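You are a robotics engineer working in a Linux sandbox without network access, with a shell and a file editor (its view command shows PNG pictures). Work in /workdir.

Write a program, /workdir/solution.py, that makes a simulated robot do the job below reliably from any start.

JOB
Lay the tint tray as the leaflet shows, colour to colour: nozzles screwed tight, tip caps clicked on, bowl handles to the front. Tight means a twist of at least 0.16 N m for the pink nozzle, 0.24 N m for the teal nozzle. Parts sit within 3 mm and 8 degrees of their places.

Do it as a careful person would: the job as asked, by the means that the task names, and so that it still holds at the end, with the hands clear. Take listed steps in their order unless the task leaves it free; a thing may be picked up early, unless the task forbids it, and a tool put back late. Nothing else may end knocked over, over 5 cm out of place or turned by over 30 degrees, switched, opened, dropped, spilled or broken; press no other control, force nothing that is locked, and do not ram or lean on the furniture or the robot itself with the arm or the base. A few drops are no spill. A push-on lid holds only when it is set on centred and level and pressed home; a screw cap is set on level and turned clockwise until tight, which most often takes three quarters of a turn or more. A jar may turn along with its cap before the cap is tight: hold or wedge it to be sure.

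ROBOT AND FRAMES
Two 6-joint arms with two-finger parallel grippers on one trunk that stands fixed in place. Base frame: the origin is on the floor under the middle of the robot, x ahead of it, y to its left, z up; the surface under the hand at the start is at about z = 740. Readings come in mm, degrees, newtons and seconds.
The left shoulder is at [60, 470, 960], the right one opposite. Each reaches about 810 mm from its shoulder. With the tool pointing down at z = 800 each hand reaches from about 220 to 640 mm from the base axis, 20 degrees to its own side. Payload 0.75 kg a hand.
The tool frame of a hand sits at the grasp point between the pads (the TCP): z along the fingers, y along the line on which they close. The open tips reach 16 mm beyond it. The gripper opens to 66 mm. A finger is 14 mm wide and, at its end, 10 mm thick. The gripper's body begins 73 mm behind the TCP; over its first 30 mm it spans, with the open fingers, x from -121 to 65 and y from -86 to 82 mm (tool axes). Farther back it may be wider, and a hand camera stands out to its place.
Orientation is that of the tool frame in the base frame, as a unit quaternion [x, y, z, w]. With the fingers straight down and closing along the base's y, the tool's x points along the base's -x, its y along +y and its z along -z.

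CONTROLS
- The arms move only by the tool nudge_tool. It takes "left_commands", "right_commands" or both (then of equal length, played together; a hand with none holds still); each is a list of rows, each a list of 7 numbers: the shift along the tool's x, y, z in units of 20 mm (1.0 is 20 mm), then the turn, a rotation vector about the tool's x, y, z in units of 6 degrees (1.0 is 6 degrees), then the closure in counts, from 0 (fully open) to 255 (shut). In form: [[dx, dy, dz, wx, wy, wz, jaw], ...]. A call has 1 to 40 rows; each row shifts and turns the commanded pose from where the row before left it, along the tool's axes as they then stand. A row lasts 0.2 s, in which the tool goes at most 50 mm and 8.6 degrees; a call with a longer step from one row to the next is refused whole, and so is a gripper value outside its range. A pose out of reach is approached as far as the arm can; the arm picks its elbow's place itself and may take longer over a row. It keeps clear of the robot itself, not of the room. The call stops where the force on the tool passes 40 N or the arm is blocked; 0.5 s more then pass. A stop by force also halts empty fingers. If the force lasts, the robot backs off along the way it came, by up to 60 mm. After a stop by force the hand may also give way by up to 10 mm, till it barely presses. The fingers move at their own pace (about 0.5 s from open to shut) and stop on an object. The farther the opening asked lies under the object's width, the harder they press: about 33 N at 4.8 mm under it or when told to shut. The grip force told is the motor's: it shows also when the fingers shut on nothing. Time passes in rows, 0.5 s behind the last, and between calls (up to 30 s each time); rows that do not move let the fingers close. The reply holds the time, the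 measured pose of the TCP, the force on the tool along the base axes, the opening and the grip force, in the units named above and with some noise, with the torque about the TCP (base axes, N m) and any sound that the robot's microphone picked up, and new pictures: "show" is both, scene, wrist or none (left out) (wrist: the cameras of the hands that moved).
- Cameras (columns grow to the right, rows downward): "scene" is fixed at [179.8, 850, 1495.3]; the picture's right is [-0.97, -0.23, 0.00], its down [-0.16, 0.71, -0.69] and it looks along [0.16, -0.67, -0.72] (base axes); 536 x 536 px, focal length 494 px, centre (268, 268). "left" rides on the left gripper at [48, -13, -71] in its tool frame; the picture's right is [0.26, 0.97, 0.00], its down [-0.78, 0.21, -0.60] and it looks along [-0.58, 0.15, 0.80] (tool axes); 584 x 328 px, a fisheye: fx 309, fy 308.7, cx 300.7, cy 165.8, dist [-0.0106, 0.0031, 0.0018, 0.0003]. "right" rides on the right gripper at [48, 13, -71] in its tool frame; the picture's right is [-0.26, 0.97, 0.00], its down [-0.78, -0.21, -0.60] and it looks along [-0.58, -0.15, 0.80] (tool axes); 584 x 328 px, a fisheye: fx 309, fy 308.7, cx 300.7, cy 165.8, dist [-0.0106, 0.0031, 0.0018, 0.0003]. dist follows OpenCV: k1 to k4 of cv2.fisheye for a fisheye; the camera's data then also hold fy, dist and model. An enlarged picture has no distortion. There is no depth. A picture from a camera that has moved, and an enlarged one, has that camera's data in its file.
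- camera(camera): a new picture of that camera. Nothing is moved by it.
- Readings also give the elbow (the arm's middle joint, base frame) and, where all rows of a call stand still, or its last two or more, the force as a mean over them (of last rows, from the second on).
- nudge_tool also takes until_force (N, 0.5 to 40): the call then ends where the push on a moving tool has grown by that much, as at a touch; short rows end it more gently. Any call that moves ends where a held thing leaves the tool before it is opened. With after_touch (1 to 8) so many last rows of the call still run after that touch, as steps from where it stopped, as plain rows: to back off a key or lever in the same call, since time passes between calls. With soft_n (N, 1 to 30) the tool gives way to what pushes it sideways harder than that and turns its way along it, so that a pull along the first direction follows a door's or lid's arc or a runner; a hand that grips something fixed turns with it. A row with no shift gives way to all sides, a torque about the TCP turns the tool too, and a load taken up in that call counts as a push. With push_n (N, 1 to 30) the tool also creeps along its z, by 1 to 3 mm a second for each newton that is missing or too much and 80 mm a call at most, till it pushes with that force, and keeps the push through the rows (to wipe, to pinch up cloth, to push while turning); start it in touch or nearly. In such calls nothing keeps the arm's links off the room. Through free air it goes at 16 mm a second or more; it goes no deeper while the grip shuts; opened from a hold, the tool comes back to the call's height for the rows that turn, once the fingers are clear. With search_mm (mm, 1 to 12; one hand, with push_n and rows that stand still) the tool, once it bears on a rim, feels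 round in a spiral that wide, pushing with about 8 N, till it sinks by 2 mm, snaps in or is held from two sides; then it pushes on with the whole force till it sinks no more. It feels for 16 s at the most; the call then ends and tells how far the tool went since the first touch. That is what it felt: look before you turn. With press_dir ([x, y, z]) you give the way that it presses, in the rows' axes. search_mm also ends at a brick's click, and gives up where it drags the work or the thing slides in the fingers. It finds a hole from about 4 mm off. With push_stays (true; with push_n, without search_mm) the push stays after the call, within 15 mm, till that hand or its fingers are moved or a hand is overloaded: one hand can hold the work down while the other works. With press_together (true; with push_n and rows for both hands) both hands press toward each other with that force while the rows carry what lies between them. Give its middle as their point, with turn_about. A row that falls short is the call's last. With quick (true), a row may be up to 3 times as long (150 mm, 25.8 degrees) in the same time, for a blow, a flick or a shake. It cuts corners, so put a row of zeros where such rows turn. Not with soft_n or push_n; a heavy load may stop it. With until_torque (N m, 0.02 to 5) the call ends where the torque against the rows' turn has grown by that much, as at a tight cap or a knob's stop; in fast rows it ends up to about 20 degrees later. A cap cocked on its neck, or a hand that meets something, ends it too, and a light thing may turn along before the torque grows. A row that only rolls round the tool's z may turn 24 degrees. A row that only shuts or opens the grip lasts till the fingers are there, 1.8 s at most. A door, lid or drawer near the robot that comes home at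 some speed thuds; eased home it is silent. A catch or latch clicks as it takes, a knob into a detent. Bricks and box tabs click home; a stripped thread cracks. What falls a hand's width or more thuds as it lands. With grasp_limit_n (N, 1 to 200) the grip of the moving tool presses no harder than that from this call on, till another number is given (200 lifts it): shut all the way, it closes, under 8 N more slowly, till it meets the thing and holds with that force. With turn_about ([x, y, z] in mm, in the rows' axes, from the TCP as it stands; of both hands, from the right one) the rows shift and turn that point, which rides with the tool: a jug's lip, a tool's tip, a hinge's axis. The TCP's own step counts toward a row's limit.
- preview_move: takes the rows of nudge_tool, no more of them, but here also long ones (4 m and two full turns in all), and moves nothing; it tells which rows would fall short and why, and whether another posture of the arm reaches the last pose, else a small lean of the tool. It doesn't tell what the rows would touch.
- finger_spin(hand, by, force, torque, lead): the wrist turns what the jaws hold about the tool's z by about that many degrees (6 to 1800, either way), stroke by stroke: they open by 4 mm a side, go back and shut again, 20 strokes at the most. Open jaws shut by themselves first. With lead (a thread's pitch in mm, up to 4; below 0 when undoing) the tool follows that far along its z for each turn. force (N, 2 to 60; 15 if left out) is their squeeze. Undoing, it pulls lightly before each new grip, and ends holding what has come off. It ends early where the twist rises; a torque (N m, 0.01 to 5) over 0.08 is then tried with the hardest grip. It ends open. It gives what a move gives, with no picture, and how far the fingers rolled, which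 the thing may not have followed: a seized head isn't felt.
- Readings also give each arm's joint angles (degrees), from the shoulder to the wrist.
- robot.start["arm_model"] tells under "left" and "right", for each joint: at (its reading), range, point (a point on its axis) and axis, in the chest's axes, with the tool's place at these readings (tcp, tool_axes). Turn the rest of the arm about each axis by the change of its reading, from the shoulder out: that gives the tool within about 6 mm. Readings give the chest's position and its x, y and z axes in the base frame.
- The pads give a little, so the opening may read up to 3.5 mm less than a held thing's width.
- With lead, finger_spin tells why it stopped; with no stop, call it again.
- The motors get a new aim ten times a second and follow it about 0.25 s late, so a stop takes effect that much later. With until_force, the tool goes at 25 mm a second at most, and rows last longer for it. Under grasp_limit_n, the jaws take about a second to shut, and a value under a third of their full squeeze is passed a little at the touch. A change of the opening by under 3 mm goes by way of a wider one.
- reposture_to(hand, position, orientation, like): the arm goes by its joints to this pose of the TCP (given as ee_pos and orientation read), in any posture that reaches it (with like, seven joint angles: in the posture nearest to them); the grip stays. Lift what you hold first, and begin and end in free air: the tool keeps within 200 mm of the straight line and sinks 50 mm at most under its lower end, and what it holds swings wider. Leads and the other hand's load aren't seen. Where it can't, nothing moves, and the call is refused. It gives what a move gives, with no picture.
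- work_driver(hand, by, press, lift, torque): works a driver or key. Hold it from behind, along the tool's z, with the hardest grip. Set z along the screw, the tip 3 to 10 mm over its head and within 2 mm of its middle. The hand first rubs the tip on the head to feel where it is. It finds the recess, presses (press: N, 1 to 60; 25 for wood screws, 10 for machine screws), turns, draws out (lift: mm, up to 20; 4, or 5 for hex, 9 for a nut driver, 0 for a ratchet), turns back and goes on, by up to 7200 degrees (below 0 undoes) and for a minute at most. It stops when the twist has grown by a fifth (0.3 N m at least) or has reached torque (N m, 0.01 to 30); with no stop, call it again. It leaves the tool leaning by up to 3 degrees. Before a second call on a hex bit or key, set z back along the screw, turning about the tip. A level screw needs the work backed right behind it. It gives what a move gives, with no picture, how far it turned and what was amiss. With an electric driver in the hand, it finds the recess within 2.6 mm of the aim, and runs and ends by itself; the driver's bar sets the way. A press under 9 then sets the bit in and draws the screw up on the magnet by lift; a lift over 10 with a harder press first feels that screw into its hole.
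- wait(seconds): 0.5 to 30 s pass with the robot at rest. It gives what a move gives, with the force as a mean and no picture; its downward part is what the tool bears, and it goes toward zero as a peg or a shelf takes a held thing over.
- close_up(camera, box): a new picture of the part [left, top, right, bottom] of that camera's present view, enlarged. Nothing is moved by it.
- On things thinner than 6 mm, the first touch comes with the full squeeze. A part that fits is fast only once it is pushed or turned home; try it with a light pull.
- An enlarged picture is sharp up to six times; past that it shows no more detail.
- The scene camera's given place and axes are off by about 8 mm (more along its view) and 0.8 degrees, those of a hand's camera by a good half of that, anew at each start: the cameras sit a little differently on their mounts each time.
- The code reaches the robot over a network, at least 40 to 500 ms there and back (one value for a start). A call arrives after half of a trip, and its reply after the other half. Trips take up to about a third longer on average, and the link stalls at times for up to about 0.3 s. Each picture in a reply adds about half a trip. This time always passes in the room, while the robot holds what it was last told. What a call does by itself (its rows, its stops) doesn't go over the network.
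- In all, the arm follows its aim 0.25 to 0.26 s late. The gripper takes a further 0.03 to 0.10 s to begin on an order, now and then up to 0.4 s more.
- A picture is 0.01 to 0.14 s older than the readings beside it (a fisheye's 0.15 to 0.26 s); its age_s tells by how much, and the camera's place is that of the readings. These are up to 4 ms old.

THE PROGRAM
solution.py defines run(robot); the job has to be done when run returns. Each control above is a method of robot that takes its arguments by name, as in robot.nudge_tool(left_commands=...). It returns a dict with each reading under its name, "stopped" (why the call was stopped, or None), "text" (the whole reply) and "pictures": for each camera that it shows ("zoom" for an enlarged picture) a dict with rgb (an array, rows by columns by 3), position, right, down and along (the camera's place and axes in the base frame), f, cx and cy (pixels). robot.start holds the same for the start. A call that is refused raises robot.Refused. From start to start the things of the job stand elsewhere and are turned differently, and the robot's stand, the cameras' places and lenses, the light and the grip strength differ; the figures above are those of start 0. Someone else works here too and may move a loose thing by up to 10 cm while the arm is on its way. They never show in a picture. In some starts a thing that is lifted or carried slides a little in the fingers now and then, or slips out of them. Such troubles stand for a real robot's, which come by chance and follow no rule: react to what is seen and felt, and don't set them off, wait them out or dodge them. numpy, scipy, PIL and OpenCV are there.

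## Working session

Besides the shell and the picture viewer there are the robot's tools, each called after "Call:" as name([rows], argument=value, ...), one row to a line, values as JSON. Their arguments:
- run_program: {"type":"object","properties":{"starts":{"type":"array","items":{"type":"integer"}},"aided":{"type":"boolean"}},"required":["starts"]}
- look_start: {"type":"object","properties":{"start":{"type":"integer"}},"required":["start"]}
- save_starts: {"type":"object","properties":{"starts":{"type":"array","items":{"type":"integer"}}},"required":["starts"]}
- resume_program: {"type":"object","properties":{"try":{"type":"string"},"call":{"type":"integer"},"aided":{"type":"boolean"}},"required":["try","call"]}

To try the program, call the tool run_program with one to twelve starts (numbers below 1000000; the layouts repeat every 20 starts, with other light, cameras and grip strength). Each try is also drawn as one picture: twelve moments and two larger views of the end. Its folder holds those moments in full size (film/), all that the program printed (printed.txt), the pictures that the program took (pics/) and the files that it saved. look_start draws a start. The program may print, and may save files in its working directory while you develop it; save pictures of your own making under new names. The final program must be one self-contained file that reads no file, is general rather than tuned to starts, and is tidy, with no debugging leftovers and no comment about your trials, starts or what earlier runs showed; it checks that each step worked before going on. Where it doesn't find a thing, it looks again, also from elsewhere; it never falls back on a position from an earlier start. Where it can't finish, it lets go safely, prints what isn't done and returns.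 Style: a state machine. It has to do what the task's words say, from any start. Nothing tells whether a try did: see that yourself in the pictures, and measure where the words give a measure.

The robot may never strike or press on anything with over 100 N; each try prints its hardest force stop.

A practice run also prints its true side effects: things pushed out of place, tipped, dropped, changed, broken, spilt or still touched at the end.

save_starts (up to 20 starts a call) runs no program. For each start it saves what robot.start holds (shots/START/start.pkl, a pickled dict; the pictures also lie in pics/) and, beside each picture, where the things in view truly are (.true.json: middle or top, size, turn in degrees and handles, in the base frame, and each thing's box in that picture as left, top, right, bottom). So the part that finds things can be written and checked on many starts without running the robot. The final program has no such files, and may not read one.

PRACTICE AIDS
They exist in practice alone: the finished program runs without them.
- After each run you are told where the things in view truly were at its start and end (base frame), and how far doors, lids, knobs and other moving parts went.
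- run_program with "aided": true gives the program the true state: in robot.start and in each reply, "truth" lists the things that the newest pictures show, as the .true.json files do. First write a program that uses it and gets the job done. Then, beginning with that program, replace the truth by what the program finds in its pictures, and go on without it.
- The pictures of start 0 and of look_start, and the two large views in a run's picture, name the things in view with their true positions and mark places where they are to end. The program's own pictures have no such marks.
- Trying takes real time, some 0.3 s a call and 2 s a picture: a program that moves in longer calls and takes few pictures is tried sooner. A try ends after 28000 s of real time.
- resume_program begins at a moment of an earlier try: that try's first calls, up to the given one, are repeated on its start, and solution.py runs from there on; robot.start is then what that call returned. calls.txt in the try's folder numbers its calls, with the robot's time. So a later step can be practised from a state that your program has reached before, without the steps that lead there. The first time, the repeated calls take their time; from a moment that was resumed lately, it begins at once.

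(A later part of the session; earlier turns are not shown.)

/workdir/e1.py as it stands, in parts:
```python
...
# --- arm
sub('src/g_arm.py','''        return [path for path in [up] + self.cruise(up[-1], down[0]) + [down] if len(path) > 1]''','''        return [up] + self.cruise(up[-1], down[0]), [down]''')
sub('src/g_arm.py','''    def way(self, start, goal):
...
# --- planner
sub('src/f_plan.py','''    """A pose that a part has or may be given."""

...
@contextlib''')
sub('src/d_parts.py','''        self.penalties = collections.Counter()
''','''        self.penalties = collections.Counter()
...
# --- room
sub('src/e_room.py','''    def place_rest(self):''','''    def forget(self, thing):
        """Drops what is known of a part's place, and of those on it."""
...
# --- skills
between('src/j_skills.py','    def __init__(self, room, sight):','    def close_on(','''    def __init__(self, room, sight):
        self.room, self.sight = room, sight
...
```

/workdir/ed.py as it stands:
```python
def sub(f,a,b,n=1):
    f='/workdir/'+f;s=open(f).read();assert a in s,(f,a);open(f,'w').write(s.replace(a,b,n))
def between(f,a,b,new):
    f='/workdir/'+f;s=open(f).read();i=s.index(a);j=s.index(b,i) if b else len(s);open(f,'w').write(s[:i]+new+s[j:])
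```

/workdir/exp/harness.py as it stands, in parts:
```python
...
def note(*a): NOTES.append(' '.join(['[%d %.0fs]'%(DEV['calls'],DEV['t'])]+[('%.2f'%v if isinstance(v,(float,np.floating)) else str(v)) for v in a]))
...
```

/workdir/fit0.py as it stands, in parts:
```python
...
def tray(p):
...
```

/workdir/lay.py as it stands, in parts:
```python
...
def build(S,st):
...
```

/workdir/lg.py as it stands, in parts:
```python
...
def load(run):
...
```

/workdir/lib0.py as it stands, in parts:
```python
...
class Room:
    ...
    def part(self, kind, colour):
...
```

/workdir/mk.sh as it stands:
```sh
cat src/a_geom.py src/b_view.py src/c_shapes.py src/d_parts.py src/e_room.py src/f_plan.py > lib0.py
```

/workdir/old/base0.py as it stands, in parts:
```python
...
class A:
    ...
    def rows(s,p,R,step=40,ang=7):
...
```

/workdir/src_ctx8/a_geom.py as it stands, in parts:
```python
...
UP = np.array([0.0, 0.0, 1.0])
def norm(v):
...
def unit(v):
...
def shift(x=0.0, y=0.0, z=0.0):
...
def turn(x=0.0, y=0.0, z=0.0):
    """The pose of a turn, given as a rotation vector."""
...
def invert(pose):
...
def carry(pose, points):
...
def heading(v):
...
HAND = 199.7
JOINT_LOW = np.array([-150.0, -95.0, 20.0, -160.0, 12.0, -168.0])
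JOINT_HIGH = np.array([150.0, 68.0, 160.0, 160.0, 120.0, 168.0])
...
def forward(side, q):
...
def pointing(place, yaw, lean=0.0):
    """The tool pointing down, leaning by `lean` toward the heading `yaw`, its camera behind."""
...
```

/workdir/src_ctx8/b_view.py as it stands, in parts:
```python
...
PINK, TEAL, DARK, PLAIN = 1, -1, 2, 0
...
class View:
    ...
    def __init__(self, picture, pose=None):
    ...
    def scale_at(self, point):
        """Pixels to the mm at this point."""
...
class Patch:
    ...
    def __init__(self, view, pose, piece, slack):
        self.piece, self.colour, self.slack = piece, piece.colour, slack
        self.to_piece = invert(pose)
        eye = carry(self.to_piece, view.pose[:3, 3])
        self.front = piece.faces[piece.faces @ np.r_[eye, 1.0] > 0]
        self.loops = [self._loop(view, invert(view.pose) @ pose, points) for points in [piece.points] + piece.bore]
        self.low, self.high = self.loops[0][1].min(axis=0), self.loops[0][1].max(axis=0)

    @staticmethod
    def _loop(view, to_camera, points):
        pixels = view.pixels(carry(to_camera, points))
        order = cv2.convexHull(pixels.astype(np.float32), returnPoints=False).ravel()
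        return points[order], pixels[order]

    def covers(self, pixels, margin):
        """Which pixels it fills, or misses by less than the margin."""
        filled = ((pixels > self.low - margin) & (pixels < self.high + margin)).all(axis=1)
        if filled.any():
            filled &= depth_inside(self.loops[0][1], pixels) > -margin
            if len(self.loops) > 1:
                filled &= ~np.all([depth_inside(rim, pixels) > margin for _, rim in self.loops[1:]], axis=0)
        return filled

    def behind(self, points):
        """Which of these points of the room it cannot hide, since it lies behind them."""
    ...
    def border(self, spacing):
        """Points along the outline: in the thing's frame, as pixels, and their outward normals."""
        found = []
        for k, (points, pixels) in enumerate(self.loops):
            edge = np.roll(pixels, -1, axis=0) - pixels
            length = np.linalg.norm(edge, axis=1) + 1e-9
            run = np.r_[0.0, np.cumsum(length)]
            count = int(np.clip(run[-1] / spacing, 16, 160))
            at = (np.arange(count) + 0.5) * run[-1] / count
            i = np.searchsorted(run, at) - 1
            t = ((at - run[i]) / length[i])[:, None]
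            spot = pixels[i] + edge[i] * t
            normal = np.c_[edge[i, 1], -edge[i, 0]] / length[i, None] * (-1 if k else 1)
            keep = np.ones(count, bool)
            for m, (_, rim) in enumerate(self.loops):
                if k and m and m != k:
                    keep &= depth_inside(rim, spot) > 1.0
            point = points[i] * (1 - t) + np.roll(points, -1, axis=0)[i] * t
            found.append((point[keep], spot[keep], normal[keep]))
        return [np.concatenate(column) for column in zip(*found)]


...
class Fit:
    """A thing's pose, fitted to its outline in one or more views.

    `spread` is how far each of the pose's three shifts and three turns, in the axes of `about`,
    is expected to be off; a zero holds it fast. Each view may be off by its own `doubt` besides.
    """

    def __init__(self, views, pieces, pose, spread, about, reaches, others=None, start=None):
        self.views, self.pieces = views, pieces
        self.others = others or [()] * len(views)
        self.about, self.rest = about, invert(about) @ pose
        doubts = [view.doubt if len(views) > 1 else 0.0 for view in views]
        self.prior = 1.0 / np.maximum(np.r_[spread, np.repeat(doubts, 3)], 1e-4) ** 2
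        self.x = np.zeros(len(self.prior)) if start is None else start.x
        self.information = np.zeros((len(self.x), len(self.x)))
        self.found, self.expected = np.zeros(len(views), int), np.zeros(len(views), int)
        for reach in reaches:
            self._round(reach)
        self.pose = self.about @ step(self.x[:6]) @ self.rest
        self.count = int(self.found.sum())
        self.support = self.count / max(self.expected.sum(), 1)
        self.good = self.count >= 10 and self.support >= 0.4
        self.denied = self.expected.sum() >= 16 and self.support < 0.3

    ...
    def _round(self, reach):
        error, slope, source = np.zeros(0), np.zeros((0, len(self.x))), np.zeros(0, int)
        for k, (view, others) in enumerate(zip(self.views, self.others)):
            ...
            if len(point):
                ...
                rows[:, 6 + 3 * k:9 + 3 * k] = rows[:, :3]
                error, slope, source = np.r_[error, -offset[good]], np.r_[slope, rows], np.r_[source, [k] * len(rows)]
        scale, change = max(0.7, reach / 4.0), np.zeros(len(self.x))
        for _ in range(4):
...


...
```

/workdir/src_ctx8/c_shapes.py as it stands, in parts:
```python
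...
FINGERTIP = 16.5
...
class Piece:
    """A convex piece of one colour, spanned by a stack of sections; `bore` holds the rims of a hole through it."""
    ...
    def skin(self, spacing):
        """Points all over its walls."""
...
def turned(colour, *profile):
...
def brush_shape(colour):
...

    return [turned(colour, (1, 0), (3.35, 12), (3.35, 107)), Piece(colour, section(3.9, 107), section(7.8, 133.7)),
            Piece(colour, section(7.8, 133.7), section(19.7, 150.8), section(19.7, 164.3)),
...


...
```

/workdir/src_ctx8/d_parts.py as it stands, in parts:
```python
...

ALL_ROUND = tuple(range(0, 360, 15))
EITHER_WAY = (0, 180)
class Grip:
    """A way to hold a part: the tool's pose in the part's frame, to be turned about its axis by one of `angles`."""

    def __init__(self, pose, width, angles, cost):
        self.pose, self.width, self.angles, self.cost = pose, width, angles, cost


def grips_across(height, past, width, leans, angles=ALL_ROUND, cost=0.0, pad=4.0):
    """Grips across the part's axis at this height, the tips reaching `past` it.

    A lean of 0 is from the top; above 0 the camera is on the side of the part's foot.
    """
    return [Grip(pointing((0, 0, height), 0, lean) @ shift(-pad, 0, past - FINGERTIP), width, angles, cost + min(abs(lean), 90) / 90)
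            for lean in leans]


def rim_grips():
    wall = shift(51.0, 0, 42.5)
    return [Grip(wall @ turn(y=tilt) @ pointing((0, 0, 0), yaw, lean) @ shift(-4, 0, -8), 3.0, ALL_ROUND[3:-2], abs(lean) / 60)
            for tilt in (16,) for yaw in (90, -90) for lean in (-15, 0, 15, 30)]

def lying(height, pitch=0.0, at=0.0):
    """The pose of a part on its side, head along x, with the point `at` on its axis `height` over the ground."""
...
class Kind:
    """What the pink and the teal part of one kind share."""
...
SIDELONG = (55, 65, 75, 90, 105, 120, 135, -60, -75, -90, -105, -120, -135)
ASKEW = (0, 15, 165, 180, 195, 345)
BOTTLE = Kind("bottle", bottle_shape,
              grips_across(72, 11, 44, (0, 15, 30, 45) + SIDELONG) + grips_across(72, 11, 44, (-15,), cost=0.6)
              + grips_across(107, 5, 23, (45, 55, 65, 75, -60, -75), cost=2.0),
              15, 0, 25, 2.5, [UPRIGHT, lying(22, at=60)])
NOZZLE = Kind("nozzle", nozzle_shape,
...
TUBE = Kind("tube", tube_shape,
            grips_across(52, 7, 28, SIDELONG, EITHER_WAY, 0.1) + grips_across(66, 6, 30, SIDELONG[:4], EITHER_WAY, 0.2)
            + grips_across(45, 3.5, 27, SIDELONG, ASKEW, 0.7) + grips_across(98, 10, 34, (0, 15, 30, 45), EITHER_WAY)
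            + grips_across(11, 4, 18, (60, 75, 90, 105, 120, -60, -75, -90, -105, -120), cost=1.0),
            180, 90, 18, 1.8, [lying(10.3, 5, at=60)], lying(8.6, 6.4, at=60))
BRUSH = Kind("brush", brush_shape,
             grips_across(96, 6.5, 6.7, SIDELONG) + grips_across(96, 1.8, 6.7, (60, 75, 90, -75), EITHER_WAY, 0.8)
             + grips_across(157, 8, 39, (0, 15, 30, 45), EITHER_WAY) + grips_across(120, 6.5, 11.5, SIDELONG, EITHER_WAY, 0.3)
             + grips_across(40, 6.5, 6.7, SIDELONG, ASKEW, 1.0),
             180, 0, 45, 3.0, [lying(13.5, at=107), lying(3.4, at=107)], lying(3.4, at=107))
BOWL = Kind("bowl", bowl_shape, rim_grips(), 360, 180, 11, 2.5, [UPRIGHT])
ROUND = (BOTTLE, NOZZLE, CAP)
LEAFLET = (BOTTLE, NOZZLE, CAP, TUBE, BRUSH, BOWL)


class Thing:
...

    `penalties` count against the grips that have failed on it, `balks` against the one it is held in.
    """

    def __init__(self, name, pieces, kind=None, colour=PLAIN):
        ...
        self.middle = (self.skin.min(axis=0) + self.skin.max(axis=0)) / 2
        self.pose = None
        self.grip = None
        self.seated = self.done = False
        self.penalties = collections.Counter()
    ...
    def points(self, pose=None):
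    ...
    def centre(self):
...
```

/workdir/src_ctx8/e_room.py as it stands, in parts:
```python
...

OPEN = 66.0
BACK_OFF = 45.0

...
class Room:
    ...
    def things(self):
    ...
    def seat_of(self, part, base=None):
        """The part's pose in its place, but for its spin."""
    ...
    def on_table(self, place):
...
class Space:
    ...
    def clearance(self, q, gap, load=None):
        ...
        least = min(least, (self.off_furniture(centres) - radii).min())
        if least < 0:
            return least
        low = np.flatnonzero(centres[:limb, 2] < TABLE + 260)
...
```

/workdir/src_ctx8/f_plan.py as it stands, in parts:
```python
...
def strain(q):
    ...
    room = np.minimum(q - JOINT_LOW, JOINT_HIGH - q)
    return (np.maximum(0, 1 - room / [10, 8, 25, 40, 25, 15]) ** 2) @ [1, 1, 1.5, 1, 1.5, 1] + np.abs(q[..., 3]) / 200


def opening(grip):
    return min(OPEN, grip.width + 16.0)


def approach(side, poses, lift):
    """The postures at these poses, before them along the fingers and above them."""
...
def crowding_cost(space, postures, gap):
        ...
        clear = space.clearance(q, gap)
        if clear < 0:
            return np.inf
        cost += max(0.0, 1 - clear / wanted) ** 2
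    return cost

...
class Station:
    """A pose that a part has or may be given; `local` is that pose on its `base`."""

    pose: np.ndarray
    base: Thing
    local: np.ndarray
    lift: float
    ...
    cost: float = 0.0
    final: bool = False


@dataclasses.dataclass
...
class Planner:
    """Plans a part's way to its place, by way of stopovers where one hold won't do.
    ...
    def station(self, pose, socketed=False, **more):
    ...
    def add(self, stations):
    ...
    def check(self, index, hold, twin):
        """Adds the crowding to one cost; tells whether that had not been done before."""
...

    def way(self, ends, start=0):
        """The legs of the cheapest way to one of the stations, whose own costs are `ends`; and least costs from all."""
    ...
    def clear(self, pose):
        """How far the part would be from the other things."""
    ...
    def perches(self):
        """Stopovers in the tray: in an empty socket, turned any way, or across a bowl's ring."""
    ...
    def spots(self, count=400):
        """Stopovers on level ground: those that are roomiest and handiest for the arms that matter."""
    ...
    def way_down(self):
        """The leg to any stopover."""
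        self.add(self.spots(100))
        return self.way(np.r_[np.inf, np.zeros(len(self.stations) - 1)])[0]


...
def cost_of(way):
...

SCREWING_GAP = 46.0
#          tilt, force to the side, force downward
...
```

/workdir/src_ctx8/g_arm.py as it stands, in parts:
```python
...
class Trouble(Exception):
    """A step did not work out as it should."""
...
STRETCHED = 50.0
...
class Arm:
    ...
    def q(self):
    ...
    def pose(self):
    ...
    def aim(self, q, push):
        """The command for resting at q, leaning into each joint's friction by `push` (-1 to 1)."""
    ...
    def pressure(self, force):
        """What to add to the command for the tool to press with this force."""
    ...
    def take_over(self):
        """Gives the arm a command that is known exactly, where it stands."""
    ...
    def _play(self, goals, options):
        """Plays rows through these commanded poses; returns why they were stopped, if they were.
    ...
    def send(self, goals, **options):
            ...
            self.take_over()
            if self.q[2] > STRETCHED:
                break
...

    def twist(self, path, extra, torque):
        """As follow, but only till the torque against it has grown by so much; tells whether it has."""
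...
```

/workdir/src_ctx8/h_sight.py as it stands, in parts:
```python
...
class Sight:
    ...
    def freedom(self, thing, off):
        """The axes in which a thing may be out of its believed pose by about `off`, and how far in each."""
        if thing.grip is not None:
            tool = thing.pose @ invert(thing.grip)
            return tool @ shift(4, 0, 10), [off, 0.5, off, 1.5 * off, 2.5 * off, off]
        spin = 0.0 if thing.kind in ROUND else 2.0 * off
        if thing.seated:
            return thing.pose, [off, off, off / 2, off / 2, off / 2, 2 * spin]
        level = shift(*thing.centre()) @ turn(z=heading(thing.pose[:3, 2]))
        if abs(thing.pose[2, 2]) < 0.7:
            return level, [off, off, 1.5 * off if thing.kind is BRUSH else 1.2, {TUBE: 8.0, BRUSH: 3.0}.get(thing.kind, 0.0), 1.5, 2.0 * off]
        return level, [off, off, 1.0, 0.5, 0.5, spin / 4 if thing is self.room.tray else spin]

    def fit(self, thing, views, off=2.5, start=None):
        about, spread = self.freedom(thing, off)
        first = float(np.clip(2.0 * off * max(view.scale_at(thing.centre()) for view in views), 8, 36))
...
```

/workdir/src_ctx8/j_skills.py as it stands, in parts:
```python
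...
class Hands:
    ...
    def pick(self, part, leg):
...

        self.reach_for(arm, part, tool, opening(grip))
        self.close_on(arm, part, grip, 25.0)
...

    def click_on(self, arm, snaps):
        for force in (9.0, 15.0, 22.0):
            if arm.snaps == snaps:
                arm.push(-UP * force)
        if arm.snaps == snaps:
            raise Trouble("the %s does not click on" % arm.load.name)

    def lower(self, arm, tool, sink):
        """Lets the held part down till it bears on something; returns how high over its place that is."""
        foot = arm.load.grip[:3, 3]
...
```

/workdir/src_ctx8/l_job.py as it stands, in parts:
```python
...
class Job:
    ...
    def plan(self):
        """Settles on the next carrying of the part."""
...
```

```bash
cd /workdir; cat > e9a.py <<'EOF'
from ed import *
# ---- fit: smooth normals, bloat
sub('src/b_view.py','''            normal = np.c_[edge[i, 1], -edge[i, 0]] / length[i, None] * (-1 if k else 1)
''','''            tangent = self._rounded(edge, 1)[i] * (1 - t) + self._rounded(edge, -1)[i] * t
            normal = np.c_[tangent[:, 1], -tangent[:, 0]] / np.linalg.norm(tangent, axis=1)[:, None] * (-1 if k else 1)
''')
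sub('src/b_view.py','''    def covers(self, pixels, margin):''','''    @staticmethod
    def _rounded(edge, way):
        """The outline's direction at one end of each edge, where slight bends stand for an arc."""
        beside = np.roll(edge, way, axis=0)
        slight = (edge * beside).sum(axis=1) > 0.8 * np.linalg.norm(edge, axis=1) * np.linalg.norm(beside, axis=1)
        tangent = edge + beside * slight[:, None] + 1e-9
        return tangent / np.linalg.norm(tangent, axis=1)[:, None]

    def covers(self, pixels, margin):''')
sub('src/b_view.py','''Each view may be off by its own `doubt` besides.
''','''Each view may be off by its own `doubt` besides,
    and the colours may bleed a little over their borders.
''')
sub('src/b_view.py','np.r_[spread, np.repeat(doubts, 3)], 1e-4)','np.r_[spread, np.repeat(doubts, 3), 0.2], 1e-4)')
sub('src/b_view.py','''                error, slope, source = np.r_[error, -offset[good]], np.r_[slope, rows], np.r_[source, [k] * len(rows)]
''','''                rows[:, -1] = view.scale_at(self.about[:3, 3])
                error = np.r_[error, rows[:, -1] * self.x[-1] - offset[good]]
                slope, source = np.r_[slope, rows], np.r_[source, [k] * len(rows)]
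''')
sub('src/c_shapes.py','''    return [turned(colour, (1, 0), (3.35, 12), (3.35, 107)), Piece(''','''    radius = 3.35 if colour == PINK else 3.15
    return [turned(colour, (1, 0), (radius, 12), (radius, 107)), Piece(''')
between('src/h_sight.py','''        if thing.grip is not None:
            tool''','''    def fit(self''','''        if thing.grip is not None:
            shares = [0.5, 0.0, 0.5, 1.5, 2.5, 3.0] if thing.kind is BOWL else [1.0, 0.0, 1.0, 1.5, 2.5, 1.0]
            return thing.pose @ invert(thing.grip) @ shift(4, 0, 10), np.array(shares) * off + [0, 0.5, 0, 0, 0, 0]
        if thing.seated:
            return thing.pose, [off, off, off / 2, off / 2, off / 2, 0.0 if thing.kind in ROUND else 3.0 + 2.0 * off]
        level = shift(*thing.centre()) @ turn(z=heading(thing.pose[:3, 2]))
        if thing.propped:
            return level, [off, off, off, 8.0, 2.0 * off, 2.0 * off]
        if abs(thing.pose[2, 2]) < 0.7:
            return level, [off, off, 1.2, {TUBE: 8.0, BRUSH: 3.0}.get(thing.kind, 0.0), 1.0 if thing.kind is BRUSH else 1.5, 2.0 * off]
        return level, [off, off, 1.0, 0.5, 0.5, 0.0 if thing.kind in ROUND else off * (0.5 if thing is self.room.tray else 2.0)]

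''')
# ---- grips
sub('src/d_parts.py','''    def __init__(self, pose, width, angles, cost):
        self.pose, self.width, self.angles, self.cost = pose, width, angles, cost
''','''    def __init__(self, pose, width, angles, cost, room=16.0):
        self.pose, self.width, self.angles, self.cost = pose, width, angles, cost
        self.opening = min(OPEN, width + room)
''')
sub('src/d_parts.py','''cost=0.0, pad=4.0):
    """Grips across the part's axis at this height, the tips reaching `past` it.
''','''cost=0.0, pad=4.0, room=16.0):
    """Grips across the part's axis at this height, the tips reaching `past` it and coming with so much `room`.
''')
sub('src/d_parts.py','''    return [Grip(pointing((0, 0, height), 0, lean) @ shift(-pad, 0, past - FINGERTIP), width, angles, cost + min(abs(lean), 90) / 90)
            for lean in leans]
''','''    return [Grip(pointing((0, 0, height), 0, lean) @ shift(-pad, 0, past - FINGERTIP), width, angles,
                 cost + min(abs(lean), 90) / 90, room) for lean in leans]
''')
sub('src/d_parts.py','@ shift(-4, 0, -8), 3.0','@ shift(-0.5, 0, -8), 3.0')
sub('src/d_parts.py','ALL_ROUND = tuple','OPEN = 66.0\nALL_ROUND = tuple')
sub('src/e_room.py','OPEN = 66.0\n','')
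sub('src/d_parts.py','''ASKEW = (0, 15, 165, 180, 195, 345)
''','''ASKEW = (0, 15, 165)
ROLLED = (0, 10, 20, 30, 40, 140, 150, 160, 170)
''')
sub('src/d_parts.py','''grips_across(107, 5, 23, (45, 55, 65, 75, -60, -75), cost=2.0),
              15,''','''grips_across(107, 5, 23, (45, 55, 60, 65, 70, 75, 80, -60, -75), (0, 5, 10), 2.0),
              15,''')
sub('src/d_parts.py','''-105, -120), cost=1.0),
            180''','''-105, -120), cost=1.0)
            + grips_across(11, 2.5, 18, (60, 70, 80, 90, 105, 120, -60, -75, -90, -105, -120), cost=1.8, room=11)
            + grips_across(45, 2.5, 27, SIDELONG, ROLLED[::2] + (30, 150), 1.8, room=11),
            180''')
sub('src/d_parts.py','''             + grips_across(40, 6.5, 6.7, SIDELONG, ASKEW, 1.0),
''','''             + grips_across(96, 4, 6.7, (60, 70, 80, 90, -50, -60, -70), ROLLED, 1.0, room=11)
             + grips_across(40, 6.5, 6.7, SIDELONG, ASKEW, 1.0),
''')
sub('src/d_parts.py','''    `penalties` count against the grips that have failed on it, `balks` against the one it is held in.
''','''    It is `seated` in a socket or on a part, `fast` once screwed tight or clicked on, `propped` where it
    lies on an edge. `penalties` count against the grips that have failed on it, `balks` against the one
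    it is held in.
''')
sub('src/d_parts.py','self.seated = self.done = False','self.seated = self.fast = self.propped = self.done = False')
sub('src/f_plan.py','''def opening(grip):
    return min(OPEN, grip.width + 16.0)


''','')
sub('src/f_plan.py','opening(grip))','grip.opening)')
sub('src/j_skills.py','opening(grip))','grip.opening)')
sub('src/f_plan.py','''        if clear < 0:
            return np.inf
        cost += max(0.0, 1 - clear / wanted) ** 2
''','''        if clear < -1.0:
            return np.inf
        cost += max(0.0, 1 - clear / wanted) ** 2 + 2.0 * (clear < 0)
''')
sub('src/e_room.py','''        if least < 0:
            return least''','''        if least < -2.0:
            return least''')
sub('src/a_geom.py','[-150.0, -95.0, 20.0, -160.0, 12.0, -168.0]','[-150.0, -95.0, 18.0, -160.0, 8.0, -168.0]')
sub('src/f_plan.py','/ [10, 8, 25, 40, 25, 15]) ** 2) @ [1, 1, 1.5, 1, 1.5, 1]','/ [10, 8, 27, 40, 29, 15]) ** 2) @ [1, 1, 1.75, 1, 2, 1]')
# ---- arm
sub('src/g_arm.py','''            if self.q[2] > STRETCHED:''','''            if self.q[2] > STRETCHED or "force" not in stopped:''')
sub('src/g_arm.py','''    def twist(self''','''    def press(self, force):
        """Leans on what the tool bears on with about this force, without wandering sideways."""
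        extra = self.pressure(force)
        if self._play([forward(self.side, self.aim(self.q, np.clip(extra / 0.3, -1, 1)) + extra)] * 3, {}):
            self.take_over()
        note('pressed', force, self.force, self.pose[:3, 3])

    def twist(self''')
between('src/j_skills.py','    def click_on','    def lower','''    def click_on(self, arm, snaps):
        for force in (8.0, 14.0, 21.0, 28.0):
            if arm.snaps == snaps:
                arm.press(-UP * force)
        if arm.snaps == snaps:
            raise Trouble("the %s does not click on" % arm.load.name)
        arm.load.fast = True

''')
EOF
python e9a.py; grep -n "opening(" *.py src/*.py | grep -v "^lib0\|^solution\|^e9\|^e[0-9]" | head; python bld.py z1; sed -i 's/S.opening(\([a-z]*\))/\1.opening/' dbg.py p4.py; export OMP_NUM_THREADS=1 OPENBLAS_NUM_THREADS=1; (timeout 560 python p1.py 0 1 2 3 4 5 6 7 8 9 > p1a.txt 2>&1 &  timeout 560 python p1.py 10 11 12 13 14 15 16 17 18 19 > p1b.txt 2>&1; wait); cat p1a.txt p1b.txt
```

```text
dbg.py:26:                w=min(why(S,room,arm,q,round(S.opening(g)),wo) for q in Q);res.append((round(w[0],1),w[1],a))
p3.py:15:                w=min(dbg.why(S,room,arm,q,round(S.opening(g)),[p]) for q in Q);res.append((round(float(w[0]),1),w[1],gi,a,round(float(S.strain(Q).max()),1)))
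p4.py:12:                w=min(dbg.why(S,room,arm,q,round(S.opening(g)),[p]) for q in Q)
0 |bot t:2.0 p:2.6 |noz p:2.3 t:3.3 |tip p:2.1 t:3.2 |tub t:8.7(l4>-37,80,26 l13>s l30>s) p:11.2(l42>-37,80,26 l14>s) |bru t:3.7 p:6.4(l3>s l17>s) |bow p:2.3 t:2.7 99s
1 |bot t:2.6 p:6.7 |noz p:4.4 t:2.8 |tip t:2.7 p:4.3(r1>-69,-140,16 l1>s) |tub p:5.8(r3>-37,-80,26 l0>s) t:6.1(r3>-38,-80,26 r0>s) |bru t:3.0 p:7.1(l6>-37,91,21 l2>s) |bow t:2.2 p:2.3 98s
2 |bot p:2.5 t:1.8 |noz t:2.4 p:2.9 |tip t:2.3 p:2.5 |tub t:7.0(r11>-37,-80,26 r13>s) p:7.7(r5>-38,80,26 l14>s) |bru t:3.6 p:5.5(l3>s l17>s) |bow p:2.2 t:2.5 89s
3 [p l5>-29,88,21 6] |bot p:2.5 t:2.0 |noz t:2.4 p:3.0 |tip t:2.3 p:2.7 |tub p:6.7(r16>-37,-80,26 l15>s) t:7.5(r9>-37,-80,26 r17>s) |bru t:4.7 p:2.8 |bow p:2.2 t:2.4 80s
4 |bot t:2.4 p:4.1 |noz t:2.3 p:2.3 |tip p:2.0 t:2.6 |tub p:8.2(l37>-37,-80,26 l14>s) t:8.6(l26>49,-220,10 l0>s l30>s) |bru t:3.8 p:4.7(l2>s l17>s) |bow t:2.4 p:2.5 185s
10 |bot t:2.0 p:FAIL(0,390) |noz p:2.3 t:3.7 |tip p:1.7 t:3.0 |tub t:8.7(l21>-37,80,26 l0>s l30>s) p:11.5(l42>-38,79,26 l14>s) |bru t:4.1 p:6.1(l3>s l17>s) |bow t:2.3 p:2.6 104s
11 |bot t:2.0 p:FAIL(0,394) |noz p:5.7(r4>-30,-80,32 l1>s) t:3.2 |tip p:2.3 t:2.9 |tub t:8.3(l42>-37,80,26 l0>s l30>s) p:6.5(l42>-37,80,26 l0>s) |bru t:3.7 p:5.3(l3>s l17>s) |bow p:2.3 t:2.3 165s
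12 [p l10>-29,-71,21 7] |bot p:3.2 t:3.0 |noz t:2.9 p:5.8(r4>-30,0,32 l1>s) |tip t:2.8 p:4.3(r1>-70,-200,9 l2>s) |tub p:7.4(l43>-37,80,26 l0>s) t:7.6(r3>-38,-80,26 r0>s) |bru t:8.5(l39>s r19>s) p:2.9 |bow t:2.5 p:2.6 121s
13 [p l5>-29,88,21 6] |bot p:2.5 t:2.5 |noz p:3.0 t:2.9 |tip t:2.5 p:3.0 |tub t:5.8(r3>-38,-80,26 r0>s) p:6.1(r3>-38,-80,26 l1>s) |bru p:2.8 t:5.2 |bow p:2.2 t:2.5 79s
```

```bash
cd /workdir; export OMP_NUM_THREADS=1 OPENBLAS_NUM_THREADS=1; cp lib0.py /tmp/lib0.py; (nohup python p1.py 5 6 7 8 9 > p1a.txt 2>&1 &) ; (nohup python p1.py 14 15 16 17 18 19 > p1b.txt 2>&1 &); cat lay.py; cat dbg.py | head -24
```

```text
import json,glob,numpy as np
def truths(s):
    seen={}
    for f in glob.glob(f'/workdir/shots/{s}/**/*.true.json',recursive=True):
        d=json.load(open(f)); d=d['things'] if isinstance(d,dict) and 'things' in d else d
        for t in d: seen[t['name']]=t
    return seen
NAMES={'bottle':'banded bottle','tube':'tint tube','brush':'colour brush','bowl':'colour bowl','nozzle':'nozzle','tip cap':'tip cap'}
def tname(p): return p.name[:5]+NAMES[p.kind.name]
def tpose(S,n,t):
    c=np.array(t['centre'],float)
    if 'tube' in n: return S.shift(*c)@S.turn(z=t['yaw']-90)@S.turn(y=95)@S.shift(z=-60)
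    if 'colour brush' in n: return S.shift(c[0],c[1],753.5)@S.turn(z=t['yaw']+(90 if 'pink' in n else -90))@S.turn(y=90)@S.shift(z=-95)
    if 'bowl' in n: return S.shift(c[0],c[1],740)@S.turn(z=t['yaw'])@S.shift(x=-14.5)
    if 'tray' in n or 'rest' in n: return S.shift(c[0],c[1],740)@S.turn(z=t['yaw']+90)
    return S.shift(c[0],c[1],740)
def corner(T):
    tr=T["tint tray"]["centre"]
    if tr[1]==145: return np.array([230.,-270.])
    for n,t in T.items():
        if 'purple' in n: return np.array(t['centre'][:2])-[200.,860.]
    return np.array([180.+50*np.round((tr[0]-322)/50),np.round((tr[1]-5)/50)*50-370])
class A:
    def __init__(s,S,side): s.side=side;s.home=s.q=S.posture(side,S.HOMES[side]);s.load=None
def build(S,st):
    T=truths(st);room=S.Room();room.tray.pose=tpose(S,'tray',T['tint tray']);room.corner=corner(T);room.arms=[A(S,'left'),A(S,'right')]
    if 'brush rest' in T: room.rest.pose=tpose(S,'rest',T['brush rest'])
    for p in room.parts:
        if tname(p) in T: p.pose=tpose(S,tname(p),T[tname(p)])
    return room
import numpy as np,collections
HN=['fingA','fingB','rail','wrist','cam','bracket'];BN=['platform','table','shelf','shelftop','leaflet','trayfloor']
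def why(S,room,arm,q,gap,without,alone=True):
    pose,c=S.arm_balls(arm.side,q);r=S.BALL_RADII;out=[]
    boxes=room.boxes()
    def bd(P,k):
        b=np.abs(S.carry(boxes[k][0],P))-boxes[k][1];return np.linalg.norm(np.maximum(b,0),axis=1)+np.minimum(b.max(1),0)
    for n,pc,m in zip(HN,S.hand_shape(arm.side,gap),[0,0,4,4,4,4]):
        P=S.carry(pose,np.r_[pc.skin(24),pc.points])
        for k in range(len(boxes)): out.append((bd(P,k).min()-m,n+'-'+BN[k]))
        for t in room.things():
            if t not in without and t.grip is None: out.append((pc.distance(S.carry(S.invert(pose),t.points())).min()-m,n+'-'+t.name))
    for k in range(len(boxes)): out.append(((bd(c,k)-r).min(),'link-'+BN[k]))
    sp=room.space(arm,without,alone)
    out.append((sp.clearance(q,gap)+.01,'other'))
    return min(out)
def station(S,room,part,pose,spins=(0,),socketed=False):
    lift=(part.kind.sink if socketed else 10)+22
    wo=[part]+([room.base_of(part)] if part.kind in(S.NOZZLE,S.CAP) and socketed else [])
    for arm in room.arms:
        for gi,g in enumerate(part.kind.grips):
            res=[]
            for a in sorted({(a+s)%360 for a in g.angles for s in spins}):
                tool=pose@S.turn(z=a)@g.pose;Q=[S.posture(arm.side,t) for t in(tool,tool@S.shift(z=-45),S.shift(z=lift)@tool)]
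```

View /workdir/shots/10/pics/000_scene.png

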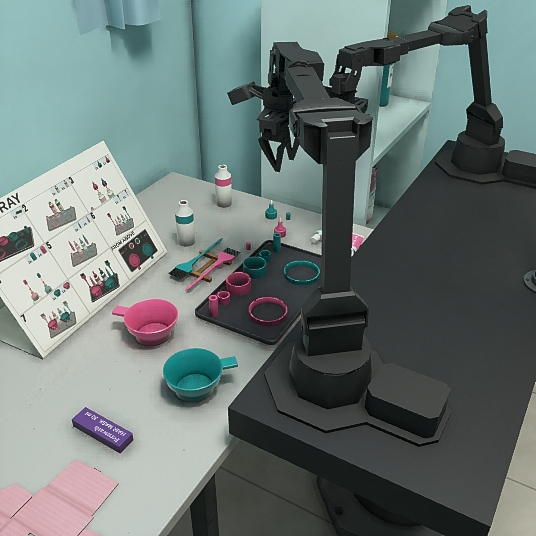

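```bash
cd /workdir; export OMP_NUM_THREADS=1 OPENBLAS_NUM_THREADS=1; cat > q1.py <<'EOF'
import lib0 as S,lay,numpy as np
np.set_printoptions(precision=0,suppress=True,linewidth=200)
for st in (1,15,10,11,18,4,12):
    r=lay.build(S,st);print(st,'corner',r.corner,'tray',r.tray.pose[:2,3],'pink bottle',r.part(S.BOTTLE,S.PINK).pose[:2,3],'teal',r.part(S.BOTTLE,S.TEAL).pose[:2,3],'brushes',[(r.part(S.BRUSH,c).centre()[:2],round(S.heading(r.part(S.BRUSH,c).pose[:3,2]))) for c in(1,-1)])
    if st in (10,11,18): print('    ',[(p.name,p.centre()[:2]) for p in r.parts if p.kind in(S.NOZZLE,S.CAP,S.TUBE)])
EOF
python q1.py | sed 's/array//g'
```

```text
1 corner [ 280. -270.] tray [411. 117.] pink bottle [676.  -8.] teal [ 662. -155.] brushes [(([562., 222.]), -87), (([617., 194.]), 93)]
15 corner [ 180. -220.] tray [331. 149.] pink bottle [605. -92.] teal [635.  75.] brushes [(([478., 175.]), -90), (([532., 145.]), 90)]
10 corner [ 180. -170.] tray [330. 193.] pink bottle [635. -83.] teal [611. 127.] brushes [(([481., 209.]), -92), (([534., 177.]), 88)]
     [('pink nozzle', ([425., -23.])), ('teal nozzle', ([489., -90.])), ('pink tip cap', ([461.,  74.])), ('teal tip cap', ([ 444., -102.])), ('pink tube', ([237., -57.])), ('teal tube', ([327., -82.]))]
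11 corner [ 230. -220.] tray [377. 160.] pink bottle [682. -93.] teal [528.  -9.] brushes [(([567., 184.]), -87), (([623., 157.]), 93)]
     [('pink nozzle', ([549., -72.])), ('teal nozzle', ([ 554., -124.])), ('pink tip cap', ([427., -46.])), ('teal tip cap', ([ 445., -113.])), ('pink tube', ([ 277., -128.])), ('teal tube', ([ 361., -107.]))]
18 corner [ 230. -270.] tray [375. 145.] pink bottle [ 680. -144.] teal [533.  -9.] brushes [(([523., 156.]), -88), (([578., 127.]), 92)]
     [('pink nozzle', ([534., -91.])), ('teal nozzle', ([449., -72.])), ('pink tip cap', ([391., -59.])), ('teal tip cap', ([ 524., -162.])), ('pink tube', ([ 298., -176.])), ('teal tube', ([ 370., -146.]))]
4 corner [ 180. -170.] tray [325. 210.] pink bottle [582. -71.] teal [631.  69.] brushes [(([507., 257.]), -94), (([558., 223.]), 86)]
12 corner [ 280. -270.] tray [399. 110.] pink bottle [ 641. -111.] teal [ 670. -206.] brushes [(([586.,  91.]), -98), (([635.,  54.]), 82)]
```

```bash
cd /workdir; cat p1a.txt p1b.txt; cat > e9b.py <<'EOF'
from ed import *
# ---- brush grips
between('src/d_parts.py','BRUSH = Kind(','BOWL = Kind','''BRUSH = Kind("brush", brush_shape,
             grips_across(96, 6.5, 6.7, SIDELONG[:7], cost=0.6) + grips_across(96, 6.5, 6.7, (-50,) + SIDELONG[7:])
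             + grips_across(157, 8, 39, (0, 15, 30), EITHER_WAY) + grips_across(157, 4, 39, (40, 50, -45, -55), EITHER_WAY, 0.3)
             + grips_across(120, 6.5, 11.5, SIDELONG[:7], EITHER_WAY, 0.9) + grips_across(120, 6.5, 11.5, SIDELONG[7:], EITHER_WAY, 0.3)
             + grips_across(96, 1.8, 6.7, (60, 75, 90, -60, -75), EITHER_WAY, 1.3)
             + grips_across(96, 4, 6.7, (60, 70, 80, 90, -50, -60, -70), ROLLED, 1.5, room=11)
             + grips_across(40, 6.5, 6.7, SIDELONG, ASKEW, 1.0),
             180, 0, 45, 2.0, [lying(13.5, at=107), lying(3.4, at=107)], lying(3.4, at=107))
''')
# ---- planner: strokes
sub('src/f_plan.py','''    """A pose that a part has or may be given; `local` is that pose on its `base`."""
''','''    """A pose that a part has or may be given; `local` is that pose on its `base`.

    With a `stroke` the part is not set down there: it sweeps its base along that way.
    """
''')
sub('src/f_plan.py','''    final: bool = False
''','''    final: bool = False
    stroke: np.ndarray = None
''')
sub('src/f_plan.py','''    def way(self, ends, start=0):''','''    def ease(self, pose):
        """The cost of the best hold, if the part stood at this pose."""
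        self.add([self.station(pose)])
        while True:
            table = self.costs[-1] + self.fees[:, None]
            hold, twin = np.unravel_index(table.argmin(), table.shape)
            if table[hold, twin] == np.inf or not self.check(len(self.costs) - 1, hold, twin):
                return table[hold, twin]

    def add_stroke(self, pose, base, stroke):
        """Adds a station from which the part is to sweep the base along; its holds have to last the whole way."""
        first = len(self.stations)
        self.add([Station(shift(*stroke * share) @ pose, base, invert(base.pose) @ pose, 30.0, cost=norm(stroke) / 100, stroke=stroke)
                  for share in (0.0, 0.5, 1.0)])
        for hold, twin in np.argwhere(np.isfinite(self.costs[first:]).all(axis=0)):
            for index in range(first, first + 3):
                self.check(index, hold, twin)
        self.costs[first] = self.costs[first:].max(axis=0)
        keep = first + int(np.isfinite(self.costs[first]).any())
        self.stations, self.costs = self.stations[:keep], self.costs[:keep]
        self.checked = {entry for entry in self.checked if entry[0] < keep}

    def way(self, ends, start=0):''')
sub('src/f_plan.py','''        self.add(self.spots(100))
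        return self.way(np.r_[np.inf, np.zeros(len(self.stations) - 1)])[0]
''','''        former = [self.station(self.part.taken_from)] * (self.part.taken_from is not None)
        self.add([station for station in former + self.perches() if not station.socketed] + self.spots(100))
        return self.way(np.r_[np.inf, 5.0, np.zeros(len(self.stations) - 2)])[0]
''')
sub('src/d_parts.py','''        self.pose = None
        self.grip = None
''','''        self.pose = self.grip = self.taken_from = None
''')
sub('src/f_plan.py','''SCREWING_GAP = 46.0''','''SWEEP_GAP = 10.0


def strokes_for(room, part):
    """Free slides over the table after which a standing part is easy to take."""
    planner = Planner(room, part)
    for way in range(0, 360, 10):
        found = 0
        for length in range(20, 170, 20):
            stroke = carry(turn(z=way), [length, 0.0, 0.0])
            pose = shift(*stroke) @ part.pose
            if found == 3 or planner.clear(pose) < 8 or not room.on_table(pose[:3, 3] - 50):
                break
            if planner.ease(pose) < 6.5:
                found += 1
                if found > 1:
                    yield stroke + unit(stroke) * SWEEP_GAP


def plan_sweep(room, part):
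    """The brush whose tail is to sweep a standing part within reach, and its legs to where that stroke begins."""
    strokes, plans = list(strokes_for(room, part)), [(None, [])]
    beside = part.skin[:, 0].max() + 3.0 + SWEEP_GAP
    for brush in [one for one in room.parts if one.kind is BRUSH and one.pose is not None and not one.done]:
        planner = Planner(room, brush)
        planner.costs[1] = np.inf
        others = cKDTree(np.concatenate([thing.points() for thing in room.things() if thing not in (part, brush)]))
        for stroke, side, pitch in itertools.product(strokes, (90, -90), (4, 10, 17, 24)):
            contact = part.pose[:3, 3] - unit(stroke) * beside + UP * (7.0 + pitch / 3)
            pose = shift(*contact) @ turn(z=heading(stroke) + side) @ lying(0.0, -pitch, at=20.0)
            swept = brush.points(pose)[::7] + np.linspace(0, stroke, 16)[:, None]
            if others.query(swept, distance_upper_bound=10.0)[0].min() > 6:
                planner.add_stroke(pose, part, stroke)
        own = room.seat_of(brush)[:3, 3]
        planner.add([station for station in planner.perches() if norm(station.pose[:3, 3] - own) > 1] + planner.spots(100))
        plans.append((brush, planner.way(np.array([np.inf if one.stroke is None else 0.0 for one in planner.stations]))[0]))
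    return min(plans, key=lambda plan: cost_of(plan[1]))


SCREWING_GAP = 46.0''')
EOF
python e9b.py; python bld.py z1; cat > p6.py <<'EOF'
import sys,time,lib0 as S,lay,numpy as np
np.set_printoptions(precision=0,suppress=True,linewidth=200)
for st in map(int,sys.argv[1:]):
    r=lay.build(S,st);t=r.part(S.BOTTLE,S.TEAL);t.pose=r.seat_of(t);t.seated=t.done=True;p=r.part(S.BOTTLE,S.PINK);t0=time.time()
    K=list(S.strokes_for(r,p));print(st,p.centre(),'strokes',[(round(S.heading(k)),round(S.norm(k))) for k in K],'%.0fs'%(time.time()-t0))
    S_=S.strokes_for;S.strokes_for=lambda *a:K;b,w=S.plan_sweep(r,p);S.strokes_for=S_
    print('   ',b and b.name,[(l.arm.side,b.kind.grips.index(l.grip),l.angle,round(float(l.cost),1),l.end.socketed,l.end.pose[:3,3],l.end.pose[:3,2].round(2).tolist(),l.end.stroke) for l in w],'%.0fs'%(time.time()-t0),flush=True)
EOF
export OMP_NUM_THREADS=1 OPENBLAS_NUM_THREADS=1; timeout 500 python p6.py 10 11 18 15 | sed 's/array//g'
```

```text
5 [p l4>-29,88,21 6] |bot p:2.0 t:2.9 |noz p:2.9 t:2.5 |tip p:2.7 t:2.7 |tub t:7.3(r9>-38,-80,26 r18>s) p:7.8(r8>-37,-80,26 l2>s) |bru p:2.9 t:4.1 |bow t:2.2 p:2.3 87s
6 |bot p:2.0 t:2.8 |noz t:2.4 p:2.9 |tip p:2.4 t:2.5 |tub p:6.6(r4>-38,-80,26 l7>s) t:7.3(r9>-38,-80,26 r18>s) |bru t:3.8 p:7.3(l47>-31,90,21 l0>s) |bow p:2.2 t:3.1 73s
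14 [p l6>-29,88,21 6] |bot p:2.5 t:1.8 |noz t:2.9 p:3.8 |tip t:2.5 p:2.7 |tub p:5.9(r9>-38,-80,26 l0>s) t:6.0(r9>-37,-80,26 r0>s) |bru t:8.2 p:2.8 |bow p:2.2 t:2.5 89s
10 [635. -83. 797.] strokes [(70, 90), (70, 110), (80, 90), (80, 110), (90, 70), (90, 90), (100, 70), (100, 90), (110, 70), (110, 90), (120, 70), (120, 90), (130, 70), (130, 90), (140, 70), (140, 90), (150, 70), (150, 90), (160, 70), (160, 90), (170, 70), (170, 90), (180, 70), (180, 90), (-170, 70), (-170, 90), (-160, 90), (-160, 110)] 43s
    teal brush [('left', 7, np.int64(180), 6.0, True, ([388., 334., 747.]), [0.0, 0.0, 1.0], None), ('left', 14, np.int64(0), 3.0, False, ([674., -88., 747.]), [-0.31, 0.86, 0.41], ([-85., -31.,   0.]))] 91s
11 [682. -93. 797.] strokes [(80, 170), (90, 130), (90, 150), (100, 130), (100, 150), (110, 110), (110, 130), (120, 110), (120, 130), (130, 110), (130, 130), (140, 90), (140, 110), (150, 90), (150, 110), (160, 90), (170, 90), (180, 90), (-170, 90), (-160, 90), (-150, 110), (-140, 130), (-140, 150)] 38s
    None [] 54s
18 [ 680. -144.  797.] strokes [(90, 170), (100, 70), (100, 90), (110, 50), (110, 70), (120, 50), (120, 70), (130, 50), (130, 70), (140, 50), (140, 70), (150, 50), (150, 70), (160, 50), (160, 70), (170, 50), (170, 70), (180, 50), (180, 70), (-170, 50), (-170, 70), (-160, 50), (-160, 70), (-150, 50), (-150, 70), (-140, 50), (-140, 70), (-130, 70), (-130, 90)] 34s
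    pink brush [('left', 11, np.int64(180), 10.4, False, ([374., 329., 762.]), [-0.31, -0.95, 0.0], None), ('left', 7, np.int64(180), 7.6, True, ([428.,   2., 747.]), [0.0, 0.0, 1.0], None), ('right', 16, np.int64(0), 4.8, False, ([ 698., -179.,  747.]), [-0.91, 0.0, 0.41], ([  0., 170.,   0.]))] 66s
15 [605. -92. 797.] strokes [(60, 70), (60, 90), (70, 50), (70, 70), (80, 50), (80, 70), (90, 50), (90, 70), (100, 50), (100, 70), (110, 50), (110, 70), (120, 50), (120, 70), (130, 50), (130, 70), (140, 50), (150, 50), (160, 50), (160, 70), (170, 50), (170, 70), (180, 50), (180, 70), (-170, 50), (-170, 70), (-160, 50), (-160, 70), (-150, 70), (-150, 90), (-140, 150)] 51s
    teal brush [('left', 20, np.int64(180), 5.4, False, ([645., -99., 747.]), [-0.34, 0.94, 0.07], ([-47., -17.,   0.]))] 125s
```

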